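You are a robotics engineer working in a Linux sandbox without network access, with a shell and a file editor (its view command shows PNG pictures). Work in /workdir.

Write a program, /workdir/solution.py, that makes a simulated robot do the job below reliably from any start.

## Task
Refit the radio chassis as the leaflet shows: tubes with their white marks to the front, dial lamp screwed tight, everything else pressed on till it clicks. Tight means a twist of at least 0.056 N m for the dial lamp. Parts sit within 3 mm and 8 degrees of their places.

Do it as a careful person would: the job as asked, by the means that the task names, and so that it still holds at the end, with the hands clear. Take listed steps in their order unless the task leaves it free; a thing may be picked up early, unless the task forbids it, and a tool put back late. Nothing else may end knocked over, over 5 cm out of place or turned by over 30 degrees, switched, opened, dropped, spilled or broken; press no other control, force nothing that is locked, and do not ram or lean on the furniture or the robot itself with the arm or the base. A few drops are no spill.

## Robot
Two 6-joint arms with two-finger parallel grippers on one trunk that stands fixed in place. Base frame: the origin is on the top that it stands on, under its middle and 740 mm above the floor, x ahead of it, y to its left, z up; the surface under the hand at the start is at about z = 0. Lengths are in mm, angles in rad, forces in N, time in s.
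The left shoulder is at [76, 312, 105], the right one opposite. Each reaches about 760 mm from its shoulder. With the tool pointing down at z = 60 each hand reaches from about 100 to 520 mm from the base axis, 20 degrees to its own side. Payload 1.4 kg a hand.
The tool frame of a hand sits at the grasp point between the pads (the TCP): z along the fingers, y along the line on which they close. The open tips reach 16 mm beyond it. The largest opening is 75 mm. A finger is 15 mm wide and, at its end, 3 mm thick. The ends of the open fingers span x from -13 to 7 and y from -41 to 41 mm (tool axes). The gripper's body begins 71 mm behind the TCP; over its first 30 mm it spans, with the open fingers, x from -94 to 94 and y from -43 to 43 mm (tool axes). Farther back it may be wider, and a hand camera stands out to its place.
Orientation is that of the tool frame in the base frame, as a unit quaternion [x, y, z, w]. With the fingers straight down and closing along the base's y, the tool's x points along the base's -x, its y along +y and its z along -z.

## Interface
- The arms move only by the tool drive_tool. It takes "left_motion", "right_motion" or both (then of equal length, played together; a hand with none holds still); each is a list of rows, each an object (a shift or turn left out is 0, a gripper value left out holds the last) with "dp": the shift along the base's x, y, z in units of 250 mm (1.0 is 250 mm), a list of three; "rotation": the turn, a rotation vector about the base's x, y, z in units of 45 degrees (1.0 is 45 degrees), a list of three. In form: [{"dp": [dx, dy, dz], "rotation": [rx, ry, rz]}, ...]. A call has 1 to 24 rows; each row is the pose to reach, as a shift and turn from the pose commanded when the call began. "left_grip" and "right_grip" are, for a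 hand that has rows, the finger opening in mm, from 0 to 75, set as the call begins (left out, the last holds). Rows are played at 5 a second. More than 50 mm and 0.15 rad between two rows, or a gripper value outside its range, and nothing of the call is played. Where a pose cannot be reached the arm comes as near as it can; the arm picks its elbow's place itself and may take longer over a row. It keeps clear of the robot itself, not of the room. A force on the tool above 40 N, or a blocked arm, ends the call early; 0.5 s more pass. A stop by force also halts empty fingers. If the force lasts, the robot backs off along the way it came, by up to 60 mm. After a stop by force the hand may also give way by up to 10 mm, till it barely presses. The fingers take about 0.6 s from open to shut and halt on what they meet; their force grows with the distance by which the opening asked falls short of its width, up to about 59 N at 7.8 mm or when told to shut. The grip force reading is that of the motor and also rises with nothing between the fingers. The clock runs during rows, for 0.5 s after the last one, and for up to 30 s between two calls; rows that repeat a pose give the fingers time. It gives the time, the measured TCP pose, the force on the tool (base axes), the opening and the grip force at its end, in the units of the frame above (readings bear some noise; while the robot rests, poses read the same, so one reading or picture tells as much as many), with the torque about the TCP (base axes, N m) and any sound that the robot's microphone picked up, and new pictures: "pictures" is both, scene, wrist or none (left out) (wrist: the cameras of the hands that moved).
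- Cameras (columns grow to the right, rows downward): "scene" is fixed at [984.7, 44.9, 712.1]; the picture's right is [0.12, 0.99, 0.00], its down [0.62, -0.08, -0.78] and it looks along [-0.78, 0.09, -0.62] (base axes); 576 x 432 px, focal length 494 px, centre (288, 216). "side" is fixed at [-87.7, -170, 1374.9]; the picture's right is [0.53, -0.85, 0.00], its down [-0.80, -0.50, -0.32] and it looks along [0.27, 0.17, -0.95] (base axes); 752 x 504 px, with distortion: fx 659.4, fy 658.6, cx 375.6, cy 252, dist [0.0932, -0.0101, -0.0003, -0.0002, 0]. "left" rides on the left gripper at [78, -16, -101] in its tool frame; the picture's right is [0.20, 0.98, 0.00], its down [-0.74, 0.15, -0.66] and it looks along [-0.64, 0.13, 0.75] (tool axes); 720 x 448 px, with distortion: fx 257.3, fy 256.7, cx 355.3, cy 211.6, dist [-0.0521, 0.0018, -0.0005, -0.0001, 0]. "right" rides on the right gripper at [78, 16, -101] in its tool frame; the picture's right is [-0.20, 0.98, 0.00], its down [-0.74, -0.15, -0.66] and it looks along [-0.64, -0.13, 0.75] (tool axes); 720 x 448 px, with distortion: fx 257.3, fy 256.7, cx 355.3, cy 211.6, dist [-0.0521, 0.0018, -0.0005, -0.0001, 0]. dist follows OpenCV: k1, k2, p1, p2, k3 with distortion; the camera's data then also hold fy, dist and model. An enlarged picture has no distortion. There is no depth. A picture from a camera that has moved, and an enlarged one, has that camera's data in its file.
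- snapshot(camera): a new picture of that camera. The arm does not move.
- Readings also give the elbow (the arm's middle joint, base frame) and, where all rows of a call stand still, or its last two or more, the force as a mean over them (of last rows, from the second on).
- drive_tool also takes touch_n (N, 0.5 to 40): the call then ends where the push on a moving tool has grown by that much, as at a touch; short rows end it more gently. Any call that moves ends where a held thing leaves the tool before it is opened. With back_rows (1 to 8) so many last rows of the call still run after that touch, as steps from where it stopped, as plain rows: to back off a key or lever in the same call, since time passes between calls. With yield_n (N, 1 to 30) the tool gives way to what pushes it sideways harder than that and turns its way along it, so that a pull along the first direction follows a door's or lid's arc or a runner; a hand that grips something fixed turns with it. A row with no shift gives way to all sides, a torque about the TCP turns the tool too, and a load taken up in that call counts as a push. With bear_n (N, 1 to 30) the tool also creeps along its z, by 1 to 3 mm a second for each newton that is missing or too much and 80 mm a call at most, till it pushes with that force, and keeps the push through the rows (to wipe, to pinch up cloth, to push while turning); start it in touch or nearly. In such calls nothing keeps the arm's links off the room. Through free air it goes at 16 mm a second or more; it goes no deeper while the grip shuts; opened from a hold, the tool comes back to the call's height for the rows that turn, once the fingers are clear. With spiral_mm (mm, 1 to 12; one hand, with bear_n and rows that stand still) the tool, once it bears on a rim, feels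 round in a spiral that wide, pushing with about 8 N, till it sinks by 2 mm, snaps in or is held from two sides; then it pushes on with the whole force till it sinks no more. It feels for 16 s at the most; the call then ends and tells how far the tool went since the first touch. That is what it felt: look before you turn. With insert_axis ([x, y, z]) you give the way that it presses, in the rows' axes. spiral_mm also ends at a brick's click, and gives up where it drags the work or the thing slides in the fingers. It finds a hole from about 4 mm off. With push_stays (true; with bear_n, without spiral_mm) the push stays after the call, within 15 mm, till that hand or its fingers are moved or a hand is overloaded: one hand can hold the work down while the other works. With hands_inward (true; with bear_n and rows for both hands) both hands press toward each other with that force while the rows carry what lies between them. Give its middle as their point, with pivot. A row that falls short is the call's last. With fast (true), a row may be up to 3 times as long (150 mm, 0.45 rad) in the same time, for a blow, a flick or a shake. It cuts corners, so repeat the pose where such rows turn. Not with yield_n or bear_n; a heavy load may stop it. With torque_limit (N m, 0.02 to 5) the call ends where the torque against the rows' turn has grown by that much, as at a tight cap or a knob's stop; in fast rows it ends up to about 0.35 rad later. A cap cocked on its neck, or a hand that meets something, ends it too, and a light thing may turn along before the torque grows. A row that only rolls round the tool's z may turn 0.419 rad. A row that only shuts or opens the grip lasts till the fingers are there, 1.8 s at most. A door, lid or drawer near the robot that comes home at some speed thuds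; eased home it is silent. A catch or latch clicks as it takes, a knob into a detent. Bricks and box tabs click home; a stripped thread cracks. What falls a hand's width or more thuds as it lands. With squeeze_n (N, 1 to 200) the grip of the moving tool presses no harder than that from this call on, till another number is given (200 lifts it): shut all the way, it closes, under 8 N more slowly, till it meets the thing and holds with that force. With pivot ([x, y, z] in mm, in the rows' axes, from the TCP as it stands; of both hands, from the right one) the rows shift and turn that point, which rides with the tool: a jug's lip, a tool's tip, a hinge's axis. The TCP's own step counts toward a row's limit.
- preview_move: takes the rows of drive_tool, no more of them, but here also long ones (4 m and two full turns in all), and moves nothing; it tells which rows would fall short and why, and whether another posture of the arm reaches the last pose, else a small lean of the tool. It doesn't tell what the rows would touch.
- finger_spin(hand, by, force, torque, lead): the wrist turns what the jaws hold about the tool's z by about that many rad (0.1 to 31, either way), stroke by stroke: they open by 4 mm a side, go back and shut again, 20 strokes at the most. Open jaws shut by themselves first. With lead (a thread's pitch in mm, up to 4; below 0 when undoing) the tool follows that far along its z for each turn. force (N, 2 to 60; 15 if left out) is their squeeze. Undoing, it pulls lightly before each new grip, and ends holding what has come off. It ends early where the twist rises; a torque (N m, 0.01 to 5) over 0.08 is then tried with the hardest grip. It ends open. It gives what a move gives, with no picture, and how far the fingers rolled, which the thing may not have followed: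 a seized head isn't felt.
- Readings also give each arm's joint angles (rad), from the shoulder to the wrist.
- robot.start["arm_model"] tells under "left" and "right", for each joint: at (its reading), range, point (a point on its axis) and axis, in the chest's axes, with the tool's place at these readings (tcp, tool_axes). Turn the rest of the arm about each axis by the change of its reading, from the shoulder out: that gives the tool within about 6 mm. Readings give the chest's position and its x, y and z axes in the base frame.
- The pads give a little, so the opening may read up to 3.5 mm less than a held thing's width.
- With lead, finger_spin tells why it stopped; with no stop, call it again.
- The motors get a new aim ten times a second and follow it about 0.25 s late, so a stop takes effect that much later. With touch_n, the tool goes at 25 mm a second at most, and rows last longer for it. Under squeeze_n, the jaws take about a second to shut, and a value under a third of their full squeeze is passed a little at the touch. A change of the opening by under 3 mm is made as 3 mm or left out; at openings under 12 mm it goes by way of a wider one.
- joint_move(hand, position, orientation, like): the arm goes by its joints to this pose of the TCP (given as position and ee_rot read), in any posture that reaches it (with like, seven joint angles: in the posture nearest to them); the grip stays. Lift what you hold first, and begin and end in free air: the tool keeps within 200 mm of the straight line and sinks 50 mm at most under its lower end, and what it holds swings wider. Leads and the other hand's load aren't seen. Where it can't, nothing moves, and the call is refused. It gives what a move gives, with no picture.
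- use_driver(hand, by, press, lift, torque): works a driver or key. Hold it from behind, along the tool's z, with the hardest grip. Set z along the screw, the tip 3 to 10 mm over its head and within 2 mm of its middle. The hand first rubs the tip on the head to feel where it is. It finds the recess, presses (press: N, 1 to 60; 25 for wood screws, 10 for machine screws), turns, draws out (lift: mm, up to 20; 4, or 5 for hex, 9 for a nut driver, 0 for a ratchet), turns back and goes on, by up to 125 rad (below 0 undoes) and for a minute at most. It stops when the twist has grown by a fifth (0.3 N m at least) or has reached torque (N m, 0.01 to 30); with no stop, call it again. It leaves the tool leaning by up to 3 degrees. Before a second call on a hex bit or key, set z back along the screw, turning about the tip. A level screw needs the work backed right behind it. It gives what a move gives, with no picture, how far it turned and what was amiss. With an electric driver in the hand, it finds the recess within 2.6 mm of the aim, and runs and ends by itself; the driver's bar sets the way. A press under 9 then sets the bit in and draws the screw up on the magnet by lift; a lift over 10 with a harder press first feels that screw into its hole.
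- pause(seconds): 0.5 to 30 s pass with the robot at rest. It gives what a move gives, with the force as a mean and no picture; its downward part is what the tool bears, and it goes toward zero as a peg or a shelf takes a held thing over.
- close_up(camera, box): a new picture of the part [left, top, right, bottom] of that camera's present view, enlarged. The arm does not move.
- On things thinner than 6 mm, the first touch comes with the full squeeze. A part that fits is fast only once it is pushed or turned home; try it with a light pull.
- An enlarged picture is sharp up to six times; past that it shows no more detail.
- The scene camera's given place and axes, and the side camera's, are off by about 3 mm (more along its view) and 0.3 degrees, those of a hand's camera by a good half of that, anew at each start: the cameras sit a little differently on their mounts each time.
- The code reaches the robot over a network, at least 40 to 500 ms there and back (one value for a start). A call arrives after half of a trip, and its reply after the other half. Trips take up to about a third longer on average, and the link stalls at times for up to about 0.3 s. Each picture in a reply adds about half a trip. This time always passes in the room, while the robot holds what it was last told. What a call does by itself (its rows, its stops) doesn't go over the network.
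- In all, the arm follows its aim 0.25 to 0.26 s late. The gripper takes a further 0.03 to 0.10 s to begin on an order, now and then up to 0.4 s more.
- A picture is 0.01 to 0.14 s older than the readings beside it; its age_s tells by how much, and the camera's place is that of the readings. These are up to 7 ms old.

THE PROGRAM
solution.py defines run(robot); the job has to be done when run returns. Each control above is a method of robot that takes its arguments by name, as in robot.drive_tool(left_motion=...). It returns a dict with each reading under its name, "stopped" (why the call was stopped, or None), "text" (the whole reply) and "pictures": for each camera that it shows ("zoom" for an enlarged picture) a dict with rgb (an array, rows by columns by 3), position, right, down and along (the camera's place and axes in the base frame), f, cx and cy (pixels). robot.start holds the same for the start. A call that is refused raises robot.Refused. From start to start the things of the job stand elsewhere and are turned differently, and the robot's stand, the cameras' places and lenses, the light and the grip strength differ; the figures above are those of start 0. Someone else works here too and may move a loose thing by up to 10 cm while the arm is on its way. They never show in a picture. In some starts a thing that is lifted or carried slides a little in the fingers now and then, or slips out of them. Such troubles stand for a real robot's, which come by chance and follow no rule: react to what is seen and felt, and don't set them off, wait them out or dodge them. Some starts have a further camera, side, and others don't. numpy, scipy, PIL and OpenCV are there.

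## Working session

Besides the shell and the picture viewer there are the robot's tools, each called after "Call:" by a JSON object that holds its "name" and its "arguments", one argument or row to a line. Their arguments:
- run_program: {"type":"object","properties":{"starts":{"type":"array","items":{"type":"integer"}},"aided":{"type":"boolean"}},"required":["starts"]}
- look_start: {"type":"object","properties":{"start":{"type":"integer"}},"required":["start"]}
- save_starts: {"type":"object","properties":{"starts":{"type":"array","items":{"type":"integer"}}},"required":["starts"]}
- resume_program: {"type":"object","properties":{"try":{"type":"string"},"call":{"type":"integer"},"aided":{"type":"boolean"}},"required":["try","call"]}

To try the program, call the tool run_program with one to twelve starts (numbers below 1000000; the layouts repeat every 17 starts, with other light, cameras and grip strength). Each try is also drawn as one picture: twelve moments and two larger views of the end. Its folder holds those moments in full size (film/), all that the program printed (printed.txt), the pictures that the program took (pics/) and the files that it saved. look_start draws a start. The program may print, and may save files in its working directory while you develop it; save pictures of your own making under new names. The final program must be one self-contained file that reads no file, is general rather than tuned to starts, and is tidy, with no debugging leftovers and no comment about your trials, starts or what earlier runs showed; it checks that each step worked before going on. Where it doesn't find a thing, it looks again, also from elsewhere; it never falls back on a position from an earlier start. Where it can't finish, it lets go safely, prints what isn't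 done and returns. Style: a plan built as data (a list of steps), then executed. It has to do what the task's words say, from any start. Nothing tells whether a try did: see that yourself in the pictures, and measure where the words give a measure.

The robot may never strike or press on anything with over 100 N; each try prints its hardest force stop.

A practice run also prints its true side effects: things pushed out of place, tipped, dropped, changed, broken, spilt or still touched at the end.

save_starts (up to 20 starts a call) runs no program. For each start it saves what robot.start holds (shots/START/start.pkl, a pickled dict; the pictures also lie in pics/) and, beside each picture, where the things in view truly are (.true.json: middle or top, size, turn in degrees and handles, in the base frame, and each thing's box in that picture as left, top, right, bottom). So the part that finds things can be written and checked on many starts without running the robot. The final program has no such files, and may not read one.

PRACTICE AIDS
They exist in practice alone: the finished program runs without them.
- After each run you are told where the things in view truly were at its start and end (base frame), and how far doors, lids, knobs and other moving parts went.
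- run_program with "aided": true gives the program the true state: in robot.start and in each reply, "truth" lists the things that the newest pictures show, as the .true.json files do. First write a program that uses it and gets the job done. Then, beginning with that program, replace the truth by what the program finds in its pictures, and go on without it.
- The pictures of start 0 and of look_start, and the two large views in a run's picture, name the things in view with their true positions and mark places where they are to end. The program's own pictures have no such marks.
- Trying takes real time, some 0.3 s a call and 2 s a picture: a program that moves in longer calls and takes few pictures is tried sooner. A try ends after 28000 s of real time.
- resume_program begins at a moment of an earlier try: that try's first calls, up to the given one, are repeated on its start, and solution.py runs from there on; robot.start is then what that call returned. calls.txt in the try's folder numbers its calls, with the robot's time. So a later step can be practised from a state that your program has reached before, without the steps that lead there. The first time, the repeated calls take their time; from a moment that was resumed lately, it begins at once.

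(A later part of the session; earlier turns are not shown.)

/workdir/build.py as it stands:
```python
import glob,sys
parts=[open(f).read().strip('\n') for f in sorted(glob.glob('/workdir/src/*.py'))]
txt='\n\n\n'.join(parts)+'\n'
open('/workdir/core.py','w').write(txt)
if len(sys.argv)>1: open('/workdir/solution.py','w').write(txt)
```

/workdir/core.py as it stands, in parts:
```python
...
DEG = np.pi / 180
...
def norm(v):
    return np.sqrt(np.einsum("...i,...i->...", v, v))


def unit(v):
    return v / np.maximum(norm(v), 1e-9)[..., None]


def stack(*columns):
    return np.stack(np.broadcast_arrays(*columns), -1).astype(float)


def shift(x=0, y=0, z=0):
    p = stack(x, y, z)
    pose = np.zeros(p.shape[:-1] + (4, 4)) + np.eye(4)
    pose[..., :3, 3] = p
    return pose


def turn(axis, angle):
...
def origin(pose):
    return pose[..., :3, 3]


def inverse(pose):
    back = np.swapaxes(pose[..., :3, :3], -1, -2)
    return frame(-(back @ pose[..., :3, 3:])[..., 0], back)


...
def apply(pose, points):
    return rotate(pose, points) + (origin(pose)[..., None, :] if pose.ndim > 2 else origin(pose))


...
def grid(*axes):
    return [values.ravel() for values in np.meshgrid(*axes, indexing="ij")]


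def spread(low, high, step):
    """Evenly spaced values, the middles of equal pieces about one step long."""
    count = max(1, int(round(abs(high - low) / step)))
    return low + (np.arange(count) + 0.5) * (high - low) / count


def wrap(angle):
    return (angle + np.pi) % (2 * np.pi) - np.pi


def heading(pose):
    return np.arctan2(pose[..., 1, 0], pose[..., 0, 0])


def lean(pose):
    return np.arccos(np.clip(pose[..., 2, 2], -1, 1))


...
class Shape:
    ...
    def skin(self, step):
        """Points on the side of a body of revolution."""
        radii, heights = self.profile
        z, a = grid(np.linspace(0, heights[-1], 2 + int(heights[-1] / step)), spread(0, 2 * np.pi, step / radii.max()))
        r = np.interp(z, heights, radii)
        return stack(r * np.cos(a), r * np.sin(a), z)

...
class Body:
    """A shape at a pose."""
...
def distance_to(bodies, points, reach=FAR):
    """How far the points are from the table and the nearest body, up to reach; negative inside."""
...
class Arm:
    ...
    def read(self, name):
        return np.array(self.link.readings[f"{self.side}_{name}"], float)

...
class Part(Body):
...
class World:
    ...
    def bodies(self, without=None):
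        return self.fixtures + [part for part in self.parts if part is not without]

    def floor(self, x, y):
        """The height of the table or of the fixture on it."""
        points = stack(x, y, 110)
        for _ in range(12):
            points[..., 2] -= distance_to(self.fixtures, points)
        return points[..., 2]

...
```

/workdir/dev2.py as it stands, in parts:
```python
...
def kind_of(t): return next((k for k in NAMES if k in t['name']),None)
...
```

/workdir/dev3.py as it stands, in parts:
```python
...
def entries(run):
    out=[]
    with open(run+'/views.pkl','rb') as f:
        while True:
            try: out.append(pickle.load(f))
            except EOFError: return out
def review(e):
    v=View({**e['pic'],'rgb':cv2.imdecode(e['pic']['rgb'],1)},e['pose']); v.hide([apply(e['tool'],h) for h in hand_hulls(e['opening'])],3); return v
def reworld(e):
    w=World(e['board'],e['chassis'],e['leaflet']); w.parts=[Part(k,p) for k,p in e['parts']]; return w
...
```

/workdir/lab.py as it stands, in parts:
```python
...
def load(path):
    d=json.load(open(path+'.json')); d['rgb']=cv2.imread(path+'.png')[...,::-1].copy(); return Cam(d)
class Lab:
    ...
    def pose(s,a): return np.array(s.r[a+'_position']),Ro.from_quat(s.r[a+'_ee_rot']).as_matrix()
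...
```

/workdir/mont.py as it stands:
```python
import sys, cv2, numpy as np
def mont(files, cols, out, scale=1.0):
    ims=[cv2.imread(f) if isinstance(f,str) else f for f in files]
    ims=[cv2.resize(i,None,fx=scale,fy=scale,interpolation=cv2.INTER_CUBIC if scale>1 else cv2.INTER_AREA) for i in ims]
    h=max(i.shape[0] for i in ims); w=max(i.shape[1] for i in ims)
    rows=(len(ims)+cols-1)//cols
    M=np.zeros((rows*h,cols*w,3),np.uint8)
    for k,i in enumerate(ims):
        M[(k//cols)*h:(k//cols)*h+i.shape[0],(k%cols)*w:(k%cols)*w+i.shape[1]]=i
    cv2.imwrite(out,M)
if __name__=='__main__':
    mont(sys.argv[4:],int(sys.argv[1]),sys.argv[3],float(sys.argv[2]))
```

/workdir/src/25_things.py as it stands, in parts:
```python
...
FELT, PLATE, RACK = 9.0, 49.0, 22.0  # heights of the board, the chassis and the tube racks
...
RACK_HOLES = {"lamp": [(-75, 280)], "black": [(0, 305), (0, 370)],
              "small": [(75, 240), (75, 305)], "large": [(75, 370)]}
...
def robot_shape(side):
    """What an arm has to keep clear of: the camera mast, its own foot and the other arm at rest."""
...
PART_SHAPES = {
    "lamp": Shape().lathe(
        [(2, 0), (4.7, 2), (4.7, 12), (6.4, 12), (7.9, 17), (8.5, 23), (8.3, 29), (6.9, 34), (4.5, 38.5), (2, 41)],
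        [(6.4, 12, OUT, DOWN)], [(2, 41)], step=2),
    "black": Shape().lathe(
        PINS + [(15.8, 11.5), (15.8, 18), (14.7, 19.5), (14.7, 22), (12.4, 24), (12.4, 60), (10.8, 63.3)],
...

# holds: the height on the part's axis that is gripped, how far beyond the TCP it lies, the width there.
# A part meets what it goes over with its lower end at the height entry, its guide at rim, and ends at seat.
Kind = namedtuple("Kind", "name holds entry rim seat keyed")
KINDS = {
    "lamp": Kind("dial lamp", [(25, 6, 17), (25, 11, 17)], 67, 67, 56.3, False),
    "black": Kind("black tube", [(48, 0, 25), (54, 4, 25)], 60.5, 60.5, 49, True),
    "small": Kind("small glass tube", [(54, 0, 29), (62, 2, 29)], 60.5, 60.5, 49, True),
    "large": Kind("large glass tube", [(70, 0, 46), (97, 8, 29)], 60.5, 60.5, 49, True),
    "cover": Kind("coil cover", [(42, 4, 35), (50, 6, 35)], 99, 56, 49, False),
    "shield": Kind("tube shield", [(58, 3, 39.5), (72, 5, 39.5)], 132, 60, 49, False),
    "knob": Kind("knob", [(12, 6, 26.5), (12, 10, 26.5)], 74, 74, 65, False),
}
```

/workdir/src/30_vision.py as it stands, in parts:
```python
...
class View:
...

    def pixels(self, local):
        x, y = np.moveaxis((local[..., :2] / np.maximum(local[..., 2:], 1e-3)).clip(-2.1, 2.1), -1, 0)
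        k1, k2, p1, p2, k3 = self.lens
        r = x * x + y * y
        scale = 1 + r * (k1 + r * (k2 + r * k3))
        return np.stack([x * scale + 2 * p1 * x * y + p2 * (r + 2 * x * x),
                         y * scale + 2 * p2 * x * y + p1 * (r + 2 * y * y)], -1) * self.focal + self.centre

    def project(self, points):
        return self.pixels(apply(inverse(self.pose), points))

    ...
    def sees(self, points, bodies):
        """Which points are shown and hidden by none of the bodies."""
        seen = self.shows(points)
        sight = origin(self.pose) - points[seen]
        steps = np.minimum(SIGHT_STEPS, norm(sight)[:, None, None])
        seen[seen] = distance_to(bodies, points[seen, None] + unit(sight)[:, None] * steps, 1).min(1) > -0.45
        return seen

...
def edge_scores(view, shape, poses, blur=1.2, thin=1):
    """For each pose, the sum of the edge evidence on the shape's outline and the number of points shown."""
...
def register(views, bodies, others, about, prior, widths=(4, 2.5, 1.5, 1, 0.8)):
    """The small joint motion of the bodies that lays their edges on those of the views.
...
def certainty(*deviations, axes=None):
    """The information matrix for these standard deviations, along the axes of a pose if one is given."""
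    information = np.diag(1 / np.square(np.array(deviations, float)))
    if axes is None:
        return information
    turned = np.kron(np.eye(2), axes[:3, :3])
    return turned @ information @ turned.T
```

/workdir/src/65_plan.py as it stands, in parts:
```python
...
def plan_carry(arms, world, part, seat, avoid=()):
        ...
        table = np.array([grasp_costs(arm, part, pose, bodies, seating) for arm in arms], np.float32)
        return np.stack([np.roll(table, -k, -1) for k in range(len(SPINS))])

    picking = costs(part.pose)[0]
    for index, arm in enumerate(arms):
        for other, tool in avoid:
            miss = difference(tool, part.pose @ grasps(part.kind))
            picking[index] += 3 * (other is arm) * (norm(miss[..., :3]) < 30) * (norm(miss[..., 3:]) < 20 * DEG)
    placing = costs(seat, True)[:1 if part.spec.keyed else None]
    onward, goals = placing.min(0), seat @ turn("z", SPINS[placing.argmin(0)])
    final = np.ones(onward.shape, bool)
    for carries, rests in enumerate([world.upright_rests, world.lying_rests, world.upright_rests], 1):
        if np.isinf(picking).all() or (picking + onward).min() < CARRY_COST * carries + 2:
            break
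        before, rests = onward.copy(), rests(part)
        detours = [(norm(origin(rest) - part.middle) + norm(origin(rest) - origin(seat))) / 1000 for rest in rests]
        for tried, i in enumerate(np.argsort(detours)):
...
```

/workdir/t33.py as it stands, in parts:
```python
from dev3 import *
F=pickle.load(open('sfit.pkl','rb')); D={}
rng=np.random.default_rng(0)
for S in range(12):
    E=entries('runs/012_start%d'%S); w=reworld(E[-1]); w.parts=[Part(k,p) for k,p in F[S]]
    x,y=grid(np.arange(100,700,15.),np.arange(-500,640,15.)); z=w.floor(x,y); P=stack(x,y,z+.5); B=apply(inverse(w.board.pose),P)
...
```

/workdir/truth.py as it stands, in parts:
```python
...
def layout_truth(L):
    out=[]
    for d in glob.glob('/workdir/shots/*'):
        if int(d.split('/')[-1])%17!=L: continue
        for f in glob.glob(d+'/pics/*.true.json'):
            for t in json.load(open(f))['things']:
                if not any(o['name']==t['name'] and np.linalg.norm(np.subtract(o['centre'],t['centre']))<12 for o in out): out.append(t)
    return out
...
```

View /workdir/v/a.png

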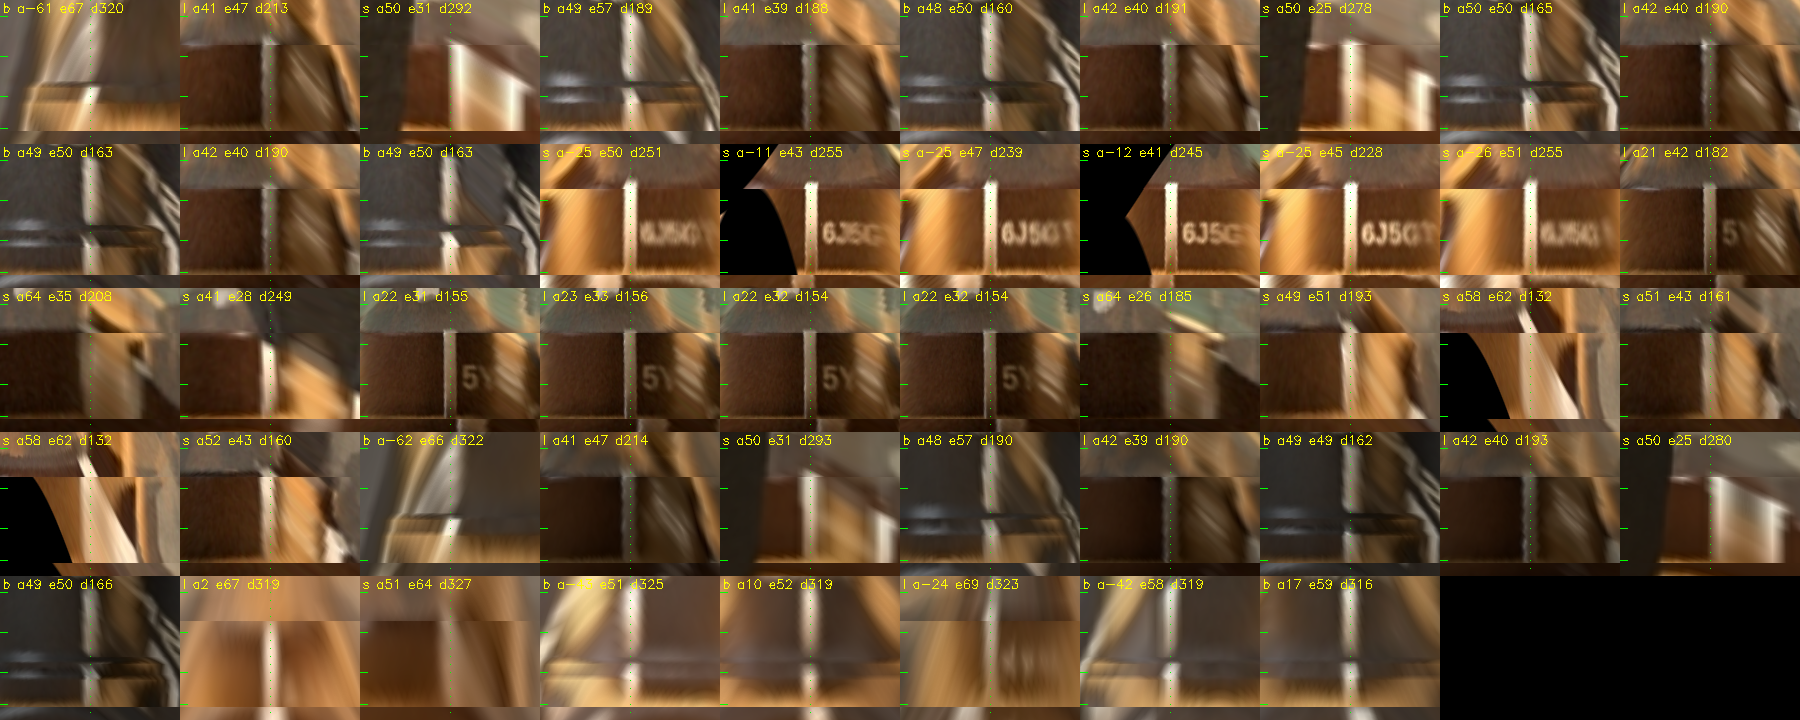

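```bash
cd /workdir
python3 - <<'E'
s=open('src/25_things.py').read()
a=s.index('# holds: the height')
s=s[:a]+'''# holds: the height on the part's axis that is gripped, how far beyond the TCP it lies, the width there.
# A part meets what it goes over with its lower end at the height entry, its guide at rim, and ends at seat.
# shades: pairs of (radius, height) on it, the first darker than the second, that tell its ends apart.
# mark: the (radius, height) of points on its white mark, which is on its -x side.
Kind = namedtuple("Kind", "name colour holds entry rim seat shades mark", defaults=((), ()))
GLASS_MARK = [(16.5, z) for z in (14, 16, 25, 27, 29, 31)]
KINDS = {
    "cover": Kind("coil cover", "copper", [(42, 4, 35), (50, 6, 35)], 99, 56, 49,
                  shades=[((11, -0.7), (18.3, 9))]),
    "shield": Kind("tube shield", "silver", [(58, 3, 39.5), (72, 5, 39.5)], 132, 60, 49,
                   shades=[((20, 64), (20, 54)), ((20, 72), (20, 81))]),
    "large": Kind("large glass tube", "brown", [(70, 0, 46), (97, 8, 29)], 60.5, 60.5, 49, mark=GLASS_MARK),
    "small": Kind("small glass tube", "brown", [(54, 0, 29), (62, 2, 29)], 60.5, 60.5, 49, mark=GLASS_MARK),
    "black": Kind("black tube", "black", [(48, 0, 25), (54, 4, 25)], 60.5, 60.5, 49,
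                  mark=[(16.4, 15), (16.4, 17), (12.8, 28), (12.8, 30), (12.8, 32), (12.8, 34)]),
    "lamp": Kind("dial lamp", "white", [(25, 6, 17), (25, 11, 17)], 67, 67, 56.3, shades=[((5.2, 7), (8.9, 24))]),
    "knob": Kind("knob", "cream", [(11, 6, 26), (11, 10, 26)], 74, 74, 65),
}

# The mean and the spread of each colour's redness, yellowness and lightness.
COLOURS = {
    "table": ((-0.06, 0.26, 4.7), (0.035, 0.05, 0.3)),
    "felt": ((0.26, 0.10, 4.65), (0.035, 0.04, 0.3)),
    "wood": ((0.27, 0.24, 5.15), (0.07, 0.07, 0.2)),
    "copper": ((0.66, -0.02, 4.3), (0.10, 0.12, 0.4)),
    "silver": ((0.09, 0.07, 4.9), (0.06, 0.06, 0.45)),
    "cream": ((0.12, 0.18, 5.2), (0.06, 0.06, 0.3)),
    "white": ((0.07, 0.09, 5.35), (0.06, 0.06, 0.2)),
    "brown": ((0.45, 0.0, 3.9), (0.10, 0.15, 0.4)),
    "black": ((0.12, 0.03, 3.9), (0.09, 0.08, 0.35)),
}
'''
open('src/25_things.py','w').write(s)
s=open('src/65_plan.py').read().replace('part.spec.keyed','part.spec.mark'); open('src/65_plan.py','w').write(s)
s=open('src/30_vision.py').read()
s=s.replace('''    def pixels(self, local):''','''    def tones(self, points):
        """The redness, yellowness and lightness of the picture at these points."""
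        uv = self.project(points.reshape(-1, 3))
        rgb = [ndimage.map_coordinates(self.rgb[..., i], uv.T[::-1], float, 1) for i in range(3)]
        red, green, blue = np.log(np.array(rgb) + 8)
        return stack(red - green, 2 * green - red - blue, (red + green + blue) / 3).reshape(points.shape)

    def pixels(self, local):''')
open('src/30_vision.py','w').write(s)
E
cat > src/62_search.py <<'E'
# ---------------------------------------------------------------- finding things in pictures

CELL = 5.0
TABLE_X, TABLE_Y = np.arange(10, 720, CELL), np.arange(-640, 740, CELL)
GOOD_FIT = 0.48
AROUND = spread(0, 2 * np.pi, 3 * DEG)


def on_ring(part, radius, height, angles):
    points = stack(radius * np.cos(angles), radius * np.sin(angles), height)
    return apply(part.pose, points.reshape(-1, 3)).reshape(points.shape)


def shade_contrast(views, part, bodies):
    """How much darker the part is where it should be, if its ends are the right way round."""
    found = [np.zeros(30)]
    for view in views:
        for pair in part.spec.shades:
            points = np.array([on_ring(part, *ring, AROUND) for ring in pair])
            sight = unit(origin(view.pose) - points[1])
            facing = (sight * unit(points[1] - on_ring(part, 0, pair[1][1], AROUND))).sum(1) > 0.5
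            seen = facing & view.sees(points[0], [part, *bodies]) & view.sees(points[1], bodies)
            found.append(np.diff(view.tones(points)[:, seen, 2], axis=0)[0])
    return np.concatenate(found).mean()


def read_mark(views, part, bodies):
    """By what angle a tube's white mark is off its -x side, and how sure that is."""
    angles, flank = np.arange(-180, 180) * DEG, 11
    radius, height = np.array(part.spec.mark).T[..., None]
    total, weight = np.zeros(len(angles)), np.zeros(len(angles))
    for view in views:
        seen_part = copy(part)
        fit = register([view], [part], bodies, part.middle, certainty(1, 1, 0.3, 0.003, 0.003, 0.001), (1.5, 1, 0.8))
        seen_part.pose = fit.move @ part.pose
        points = on_ring(seen_part, radius, height, angles + np.pi)
        eye = origin(inverse(part.pose) @ view.pose)
        frontal = np.maximum(np.cos(angles + np.pi - np.arctan2(eye[1], eye[0])) - 0.55, 0) / 0.45
        sharp = view.focal[0] / norm(eye) * min(1, 2 * norm(eye[:2]) / norm(eye))
        light = ndimage.uniform_filter1d(view.tones(points)[..., 2], 7, mode="wrap")
        ridge = light - (np.roll(light, flank, 1) + np.roll(light, -flank, 1)) / 2
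        seen = view.sees(points.reshape(-1, 3), bodies).reshape(light.shape) * frontal * sharp ** 2
        total, weight = total + (seen * ridge).mean(0), weight + seen.mean(0)
    score = total / (weight + 0.1)
    near = (score.argmax() + np.arange(-6, 7)) % len(angles)
    peak = np.maximum(score[near] - 0.6 * score.max(), 1e-9)
    return wrap(angles[near[6]] + peak @ np.arange(-6, 7) * DEG / peak.sum()), total[near[6]] * (score.max() > 0.3)


class Search:
    """Looks for loose parts all over the table: colours suggest places, outlines decide."""

    def __init__(self, world, views, bodies):
        self.world, self.views, self.bodies = world, views, bodies
        x, y = grid(TABLE_X, TABLE_Y)
        self.floor = stack(x, y, world.floor(x, y))
        self.cells = self.floor + (0, 0, 14)
        self.weights, self.tones = np.zeros((len(views), len(x))), np.zeros((len(views), len(x), 3))
        usual = np.where(self.floor[:, 2:] < 1, COLOURS["table"][0], COLOURS["felt"][0])
        for view, weight, tones in zip(views, self.weights, self.tones):
            away = norm(self.cells - origin(view.pose))
            seen = (away < 560) & (self.floor[:, 2] < PLATE + 2)
            seen[seen] = view.sees(self.cells[seen], bodies)
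            weight[seen], tones[seen] = (300 / np.maximum(away[seen], 200)) ** 3, view.tones(self.cells[seen])
            plain = seen & (self.floor[:, 2] < FELT + 1)
            if plain.sum() > 300:
                tones -= np.median(tones[plain] - usual[plain], 0).clip((-0.1, -0.1, -0.5), (0.1, 0.1, 0.5))

    def votes(self, colour):
        """How much each cell has this colour rather than that of the table, the felt or the wood."""
        def likelihood(name):
            mean, deviation = COLOURS[name]
            return np.exp(-0.5 * norm((self.tones - mean) / deviation) ** 2) / np.prod(deviation)

        own = likelihood(colour)
        share = own / (own + sum(likelihood(name) for name in ("table", "felt", "wood")) + 10)
        votes = (share * self.weights).sum(0) / (self.weights.sum(0) + 0.1)
        return votes * (self.floor[:, 2] < FELT + 1)

    def best_views(self, point):
        weights = self.weights[:, norm(self.cells[:, :2] - point[:2]) < 25].mean(1)
        return [self.views[i] for i in np.argsort(-weights)[:4] if weights[i] > 0.2 * weights.max()]

    def judge(self, kind, pose, prior):
        part, others = Part(kind, pose), self.bodies + self.world.parts
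        views = self.best_views(part.middle)
        fit = register(views, [part], others, part.middle, prior, (4, 2.5, 1.5, 1))
        part.pose, part.views = fit.move @ pose, views
        support = fit.quality * fit.count / (fit.count + 6)
        return support + 0.5 * np.clip(shade_contrast(views, part, others), -0.2, 0.2) * (support > GOOD_FIT), part

    def in_racks(self, kind):
        holes = [self.world.board.pose @ shift(*at, 12) for at in RACK_HOLES.get(kind, [])]
        return [self.judge(kind, hole, certainty(1.5, 1.5, 0.5, 0.02, 0.02, 0.001)) for hole in holes
                if distance_to(self.world.parts, origin(hole) + (0, 0, 25)) > 5]

    def around(self, kind, cells):
        """The best fit of the part with its middle over one of these cells."""
        shape, views = PART_SHAPES[kind], self.best_views(self.cells[cells].mean(0))
        tilts = [(0, 1), (90, 16), (28, 8), (180, 1)] if kind == "knob" else [(0, 1), (90, 36)]
        turns = np.vstack([turn("z", spread(0, 2 * np.pi, 2 * np.pi / count)) @ turn("y", tilt * DEG)
                           for tilt, count in tilts]) @ shift(z=-shape.high[2] / 2)
        turns = shift(z=-apply(turns, shape.skin(4))[..., 2].min(1)) @ turns
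        poses = (shift(*self.floor[cells].T)[:, None] @ turns).reshape(-1, 4, 4)
        totals, counts = sum(np.array(edge_scores(view, shape, poses, 2, 2)) for view in views)
        scores, found = totals / (counts + 10 * len(views)), []
        for _ in range(3):
            best = poses[scores.argmax()]
            found.append(self.judge(kind, best, certainty(4, 4, 3, 0.2, 0.2, 0.2)))
            scores[poses[:, :3, 2] @ best[:3, 2] > np.cos(25 * DEG)] = -np.inf
        return max(found, key=lambda candidate: candidate[0])

    def on_table(self, kind, count):
        radius, _, length = PART_SHAPES[kind].high
        votes = self.votes(KINDS[kind].colour) * (distance_to(self.world.parts, self.cells, 5) > 4)
        votes = ndimage.gaussian_filter(votes.reshape(len(TABLE_X), -1), 0.5 * radius / CELL).ravel()
        found = []
        while len(found) < count + 4 and votes.max() > 0.25:
            away = norm(self.cells[:, :2] - self.cells[votes.argmax(), :2])
            span = length / 2 + 2 * (kind != "knob") * CELL
            found.append(self.around(kind, np.flatnonzero((away < span) & (votes > 0.5 * votes.max()))))
            votes[away < radius] = 0
            if found[-1][0] > GOOD_FIT:
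                votes[distance_to([found[-1][1]], self.cells, 11) < 10] = 0
        return found

    def find(self, kind, count):
        """Add up to so many parts of this kind to the world; tell how many are still missing."""
        for candidates in (self.in_racks, lambda kind: self.on_table(kind, count)):
            if count:
                for score, part in sorted(candidates(kind), key=lambda candidate: -candidate[0]):
                    if count and score > GOOD_FIT and distance_to(self.world.parts, part.middle) > 5:
                        self.world.parts.append(part)
                        count -= 1
        return count
E
python3 build.py
cat > t37.py <<'E'
from dev3 import *
import sys,core
COUNT=dict(cover=2,shield=2,large=1,small=2,black=2,lamp=1,knob=3)
F=pickle.load(open('sfit.pkl','rb'))
oj=Search.on_table
def ot(s,kind,count):
    r=oj(s,kind,count); print('    ',kind,[round(float(x[0]),2) for x in r]); return r
if '-v' in sys.argv: Search.on_table=ot
for S in map(int,[a for a in sys.argv[1:] if a[0]!='-']):
    E=entries('runs/012_start%d'%S); V=[review(e) for e in E]; w=reworld(E[-1]); T=[t for t in layout_truth(S) if kind_of(t)]; w.parts=[]
    t0=time.time(); s=Search(w,V,w.fixtures+[Body(robot_shape(1),np.eye(4)),Body(robot_shape(-1),np.eye(4))]); t1=time.time()
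    miss={k:s.find(k,n) for k,n in COUNT.items()}; out=[]
    for p in w.parts:
        i,t=min([(i,t) for i,t in enumerate(T) if kind_of(t)==p.kind],key=lambda it:norm(p.middle-it[1]['centre']))
        o='%s %.0f/%.0f'%(p.kind[:2],norm(p.middle-t['centre']),lean(p.pose)/DEG-t['tilt'])
        if p.spec.shades: o+=' c%.2f'%shade_contrast(p.views,p,w.bodies(p))
        if p.pose[:3,2]@F[S][i][1][:3,2]<.9: o+=' FLIP'
        if p.spec.mark:
            a,sure=read_mark(V,p,w.bodies(p)); o+=' m%.1f(%.2f)'%(wrap(heading(p.pose)+a-(t['yaw']+90)*DEG)/DEG,sure)
        out.append(o)
    print(S,'t %.1f %.1f'%(t1-t0,time.time()-t1),{k:n for k,n in miss.items() if n},' | '.join(out))
E
export OMP_NUM_THREADS=1; (python3 t37.py 0 1 2 3 4 5 -v > a.txt 2>&1 & python3 t37.py 6 7 8 9 10 11 > b.txt 2>&1; wait); cat a.txt b.txt
```

```text
     cover [0.85, 0.83]
     shield [0.32, 0.69, 0.31, 0.72, 0.32, 0.32]
     lamp [0.42, 0.58, 0.84, 0.49, 0.4]
     knob [0.77, 0.69, 0.18, 0.18, 0.16, 0.03, 0.03]
0 t 0.8 9.1 {'knob': 1} co 2/-0 c0.98 | co 3/-1 c1.09 | sh 1/-1 c0.12 | sh 5/2 c0.10 | la 2/0 m-0.1(0.71) | sm 1/0 m-1.8(0.61) | sm 1/1 m-0.2(0.35) | bl 1/0 m0.2(0.47) | bl 1/1 m1.9(0.20) | la 1/-3 c0.62 | kn 2/0 | kn 4/5
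     cover [0.76, 0.8]
     shield [0.69, 0.23, 0.61, 0.29, 0.23, 0.37]
     knob [0.7, 0.16, 0.73, 0.16, 0.17, 0.02, 0.18]
1 t 0.7 7.5 {'knob': 1} co 1/-0 c0.87 | co 2/1 c0.09 | sh 2/-0 c0.06 | sh 5/5 c0.08 | la 2/0 m-0.1(0.67) | sm 2/0 m-0.6(0.36) | sm 2/0 m-1.3(0.62) | bl 2/0 m-0.4(0.47) | bl 2/0 m2.5(0.18) | la 2/0 c0.00 | kn 3/6 | kn 3/3
     cover [0.86, 0.84, 0.3]
     shield [0.29, 0.68, 0.67, 0.37, 0.4, 0.4]
     knob [0.32, 0.72, 0.39, 0.18, 0.61, 0.72, 0.06]
2 t 0.8 7.8 {} co 3/-1 c0.56 | co 3/1 c0.89 | sh 4/1 c0.10 FLIP | sh 4/2 c0.10 | la 2/0 m0.2(0.42) | sm 2/1 m0.3(0.74) | sm 2/0 m-0.9(0.64) | bl 2/0 m0.3(0.28) | bl 3/0 m81.4(0.00) | la 2/0 c0.00 | kn 4/3 | kn 9/4 | kn 292/99 FLIP
     cover [0.84, 0.81, 0.31]
     shield [0.36, 0.37, 0.62, 0.25, 0.41, 0.41]
     knob [0.71, 0.73, 0.72, 0.17, 0.01, 0.16, 0.56]
3 t 0.7 6.8 {'shield': 1} co 1/-1 c0.58 FLIP | co 2/-2 c0.16 FLIP | sh 1/2 c0.10 | la 0/0 m-0.4(0.60) | sm 1/1 m-1.3(0.27) | sm 1/0 m-0.3(0.49) | bl 1/0 m0.7(0.38) | bl 1/0 m-0.8(0.29) | la 0/0 c0.00 | kn 1/1 | kn 1/3 | kn 1/-1
     cover [0.84, 0.79, 0.29, 0.29]
     shield [0.48, 0.46, 0.48, 0.52, 0.46, 0.49]
     knob [0.34, 0.38, 0.33, 0.43, 0.4, 0.38, 0.36]
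4 t 0.7 8.1 {'knob': 3} co 2/-1 c0.37 | co 1/-1 c1.02 | sh 159/-6 c0.02 FLIP | sh 454/-22 c0.00 FLIP | la 0/0 m0.3(0.68) | sm 1/1 m-0.1(0.52) | sm 0/0 m-0.0(0.76) | bl 1/0 m-0.4(0.48) | bl 1/0 m-0.4(0.17) | la 1/0 c0.00
     cover [0.81, 0.77]
     shield [0.47, 0.47, 0.4, 0.47, 0.21, 0.47]
     lamp [0.38, 0.42, 0.45, 0.48, 0.47]
     knob [0.21, 0.24, 0.19, 0.24, 0.21, 0.25, 0.18]
5 t 0.8 8.3 {'shield': 2, 'lamp': 1, 'knob': 3} co 1/-0 c0.11 | co 1/-1 c0.11 | la 1/1 m0.2(0.42) | sm 1/0 m-1.1(0.56) | sm 1/0 m-0.2(0.54) | bl 1/0 m0.2(0.15) | bl 1/0 m50.2(0.00)
6 t 0.7 7.1 {'knob': 3} co 1/-2 c0.45 | co 2/-4 c0.20 FLIP | sh 1/1 c0.12 | sh 1/1 c0.10 | la 0/0 m0.7(0.54) | sm 1/0 m-0.1(0.90) | sm 1/1 m-0.1(0.70) | bl 1/0 m0.1(0.26) | bl 1/0 m120.9(0.00) | la 1/0 c0.00
7 t 0.7 7.8 {'knob': 2} co 1/-1 c0.81 | co 1/1 c0.00 FLIP | sh 1/-0 c0.10 | sh 932/-1 c-0.02 FLIP | la 1/0 m0.0(0.47) | sm 1/0 m-0.2(0.59) | sm 1/0 m0.5(0.59) | bl 1/0 m0.2(0.18) | bl 0/0 m135.8(0.00) | la 347/94 c-0.06 FLIP | kn 10/131 FLIP
8 t 0.6 8.6 {} co 1/0 c0.70 | co 1/-0 c0.06 | sh 0/0 c0.08 | sh 1/0 c0.09 | la 1/1 m2.4(0.39) | sm 1/0 m-0.7(0.61) | sm 0/0 m0.3(0.98) | bl 1/0 m-0.2(0.89) | bl 1/0 m2.3(0.10) | la 1/0 c0.00 | kn 1/-13 | kn 253/97 FLIP | kn 231/98 FLIP
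9 t 0.6 6.4 {'shield': 1, 'knob': 1} co 1/-0 c0.26 FLIP | co 5/-5 c0.33 FLIP | sh 435/1 c0.00 FLIP | la 3/0 m0.2(0.76) | sm 2/0 m-0.7(0.74) | sm 2/0 m-0.8(0.46) | bl 2/0 m0.5(0.20) | bl 2/0 m-0.7(0.56) | la 1/0 c0.00 | kn 2/4 | kn 2/-7
10 t 0.8 8.5 {'shield': 1, 'knob': 1} co 0/-1 c0.83 | co 1/0 c0.73 | sh 2/1 c0.09 | la 1/0 m1.1(0.29) | sm 1/0 m-0.7(0.45) | sm 1/1 m0.0(0.54) | bl 1/0 m-0.5(0.22) | bl 1/0 m134.9(0.00) | la 3/-6 c0.98 | kn 1/2 | kn 6/149 FLIP
11 t 0.7 9.1 {'knob': 2} co 3/-1 c0.26 | co 3/-3 c0.32 FLIP | sh 2/1 c0.10 | sh 1/0 c0.08 FLIP | la 3/1 m0.0(0.61) | sm 3/1 m-0.9(0.53) | sm 3/1 m0.2(0.65) | bl 3/0 m-0.4(0.00) | bl 3/0 m0.7(0.00) | la 3/0 c0.76 | kn 270/96 FLIP
```

```bash
cd /workdir; cat > t38.py <<'E'
from dev3 import *
import sys
ims=[]
for S in map(int,sys.argv[1:]):
    E=entries('runs/012_start%d'%S); V=[review(e) for e in E]; w=reworld(E[-1]); w.parts=[]
    s=Search(w,V,w.fixtures+[Body(robot_shape(1),np.eye(4)),Body(robot_shape(-1),np.eye(4))])
    im=np.stack([s.votes(c).reshape(len(TABLE_X),-1)[::-1,::-1] for c in('silver','cream','copper')],-1)
    im=(im*255).astype(np.uint8); im[(s.weights.sum(0)<.15).reshape(len(TABLE_X),-1)[::-1,::-1]]=(60,0,60)
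    ims.append(cv2.resize(im,None,fx=2.3,fy=2.3,interpolation=cv2.INTER_NEAREST))
mont(ims,3,'v/a.png',1)
E
python3 t38.py 0 3 4 5 6 7 8 9 10
```

```text
(no output)
```

View /workdir/v/a.png

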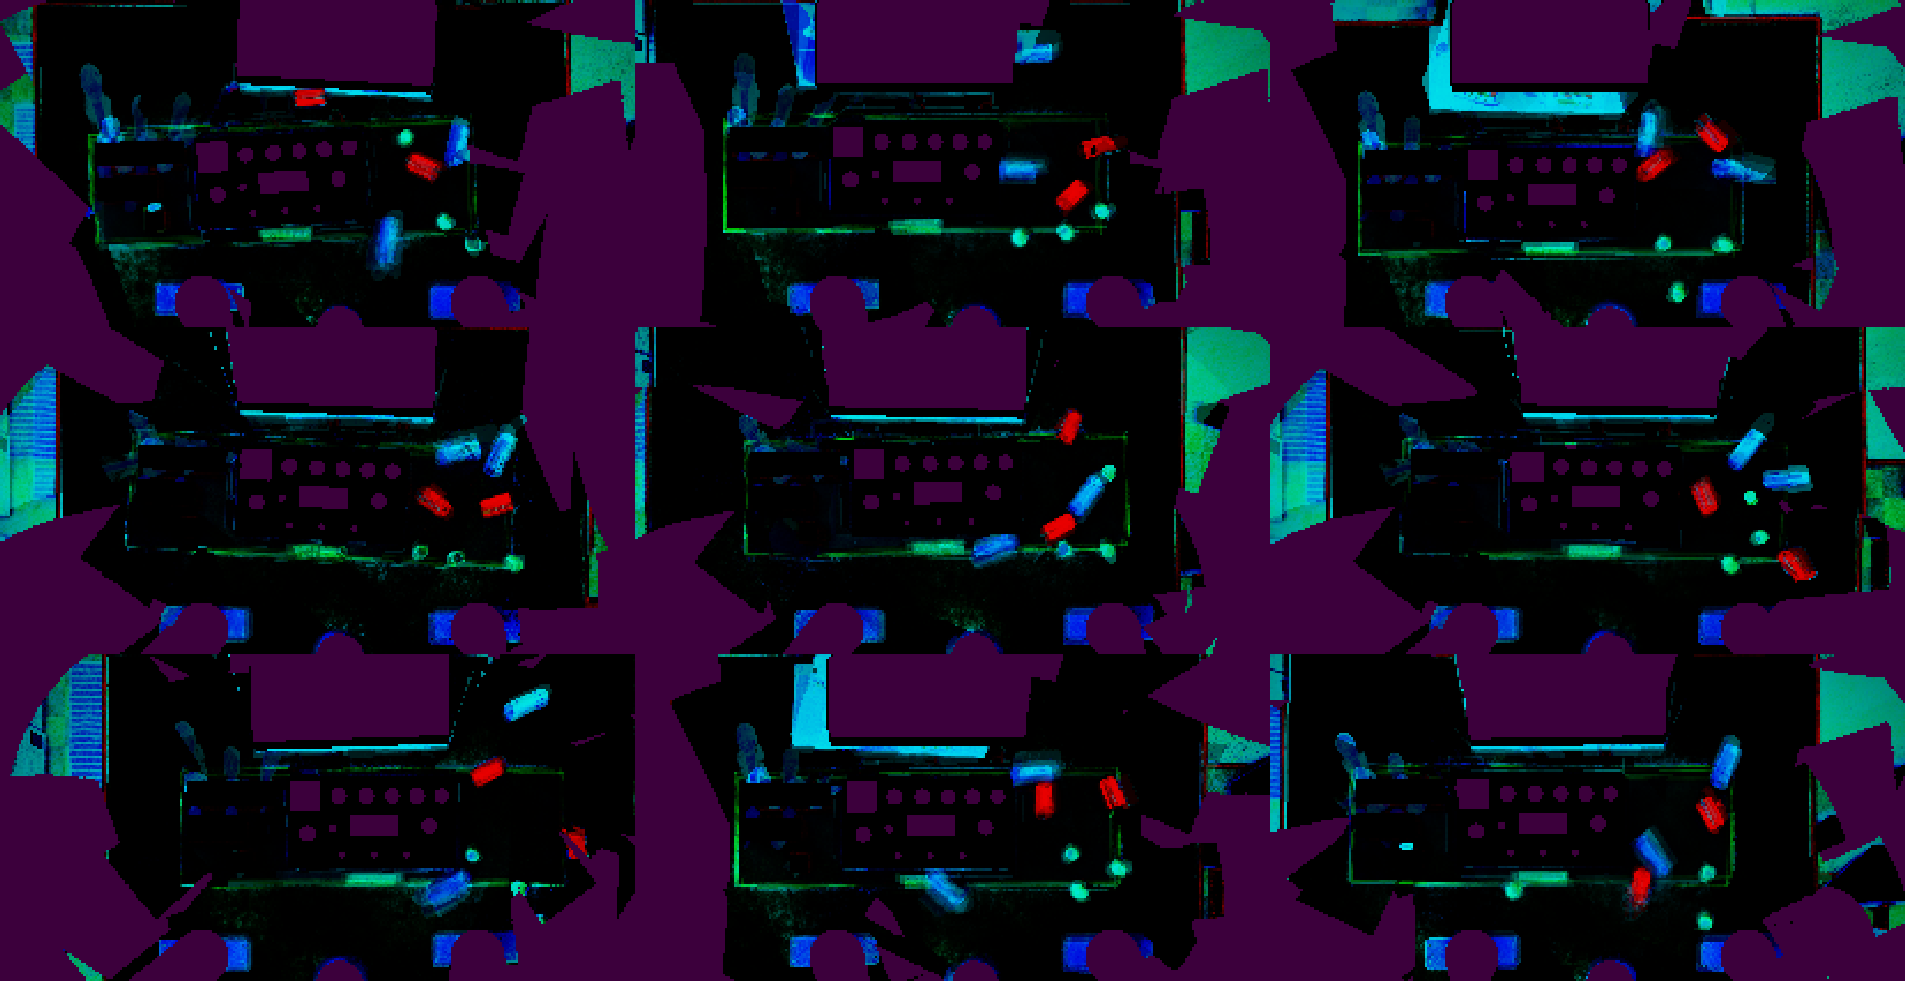

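```bash
cd /workdir; cat > t39.py <<'E'
from dev3 import *
F=pickle.load(open('sfit.pkl','rb')); D={}
for S in range(12):
    E=entries('runs/012_start%d'%S); V=[review(e) for e in E]; w=reworld(E[-1]); w.parts=[]
    s=Search(w,V,w.fixtures+[Body(robot_shape(1),np.eye(4)),Body(robot_shape(-1),np.eye(4))])
    P=[Part(k,p) for k,p in F[S]]; far=distance_to(P+[w.chassis,w.leaflet],s.cells)>45; B=apply(inverse(w.board.pose),s.floor)
    M={'felt':far&(abs(B[:,0])<100)&(abs(B[:,1])<390)&(B[:,2]<10),'table':far&(abs(B[:,0])>150)&(s.floor[:,0]>130)&(s.floor[:,0]<480)&(abs(s.floor[:,1])<350)}
    for p in P:
        if p.kind in('cover','shield','knob') or (p.kind=='lamp' and lean(p.pose)>1):
            if register(V,[p],w.fixtures,p.middle,certainty(.1,.1,.1,.01,.01,.01),(1,)).quality>.5:
                M[p.kind]=M.get(p.kind,False)|(distance_to([p],s.cells)<(-4 if p.kind in('knob','lamp') else -7))
    for k,m in M.items():
        t=s.tones[:,m][s.weights[:,m]>.3]; D.setdefault(k,[]).append(t)
        if k=='knob': print(S,np.percentile(t,[10,50,90],0).T.round(2).tolist())
for k,L in D.items(): t=np.vstack(L); print(k,len(t),np.percentile(t,[3,16,50,84,97],0).T.round(2).tolist())
E
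python3 t39.py
```

```text
0 [[0.02, 0.07, 0.21], [0.12, 0.17, 0.19], [4.77, 5.35, 5.6]]
1 [[-0.01, 0.03, 0.15], [0.1, 0.15, 0.19], [4.93, 5.45, 5.6]]
2 [[-0.0, 0.02, 0.07], [0.01, 0.15, 0.19], [5.33, 5.43, 5.47]]
3 [[-0.0, 0.07, 0.16], [0.13, 0.16, 0.2], [4.99, 5.45, 5.56]]
4 [[-0.0, 0.02, 0.12], [0.06, 0.15, 0.21], [5.21, 5.45, 5.62]]
5 [[-0.08, -0.03, 0.15], [0.12, 0.2, 0.27], [5.11, 5.43, 5.65]]
6 [[-0.01, 0.04, 0.14], [0.01, 0.16, 0.2], [5.07, 5.35, 5.52]]
7 [[-0.01, 0.03, 0.13], [0.15, 0.18, 0.21], [5.31, 5.44, 5.59]]
8 [[-0.0, 0.0, 0.08], [0.02, 0.11, 0.2], [5.26, 5.45, 5.67]]
9 [[0.01, 0.08, 0.15], [0.09, 0.15, 0.19], [5.14, 5.41, 5.56]]
10 [[0.01, 0.07, 0.16], [0.03, 0.17, 0.2], [5.08, 5.34, 5.51]]
11 [[0.03, 0.04, 0.05], [-0.05, -0.01, 0.12], [5.22, 5.29, 5.39]]Traceback (most recent call last):
  File "/workdir/t39.py", line 15, in <module>
    for k,L in D.items(): t=np.vstack(L); print(k,len(t),np.percentile(t,[3,16,50,84,97],0).T.round(2).tolist())
                                                         ~~~~~~~~~~~~~^^^^^^^^^^^^^^^^^^^^^
    return _quantile_unchecked(
        a, q, axis, out, overwrite_input, method, keepdims, weights)
    return _ureduce(a,
                    func=_quantile_ureduce_func,
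    ...<5 lines>...
                    overwrite_input=overwrite_input,
                    method=method)
    r = func(a, **kwargs)
    result = _quantile(arr,
                       quantiles=q,
    ...<2 lines>...
                       out=out,
                       weights=wgt)
    slices_having_nans = np.isnan(arr[-1, ...])
                                  ~~~^^^^^^^^^
IndexError: index -1 is out of bounds for axis 0 with size 0
```

```bash
cd /workdir; sed -i "s/        if k=='knob'.*//; s/t=np.vstack(L); print/t=np.vstack(L); len(t) and print/; s/(-4 if p.kind in('knob','lamp') else -7)/{'knob':-4,'lamp':-1}.get(p.kind,-7)/" t39.py; python3 t39.py
```

```text
shield 3860 [[-0.0, 0.03, 0.09, 0.14, 0.21], [-0.03, -0.0, 0.04, 0.1, 0.14], [4.11, 4.57, 4.93, 5.39, 5.58]]
cover 2240 [[0.04, 0.51, 0.67, 0.73, 0.8], [-0.11, -0.07, -0.02, 0.07, 0.16], [3.73, 4.04, 4.35, 4.89, 5.42]]
knob 1055 [[-0.08, -0.0, 0.04, 0.13, 0.17], [-0.02, 0.07, 0.16, 0.19, 0.24], [4.78, 5.23, 5.42, 5.54, 5.63]]
lamp 82 [[-0.0, 0.01, 0.03, 0.1, 0.14], [0.01, 0.02, 0.09, 0.11, 0.14], [4.95, 5.2, 5.3, 5.44, 5.5]]
```

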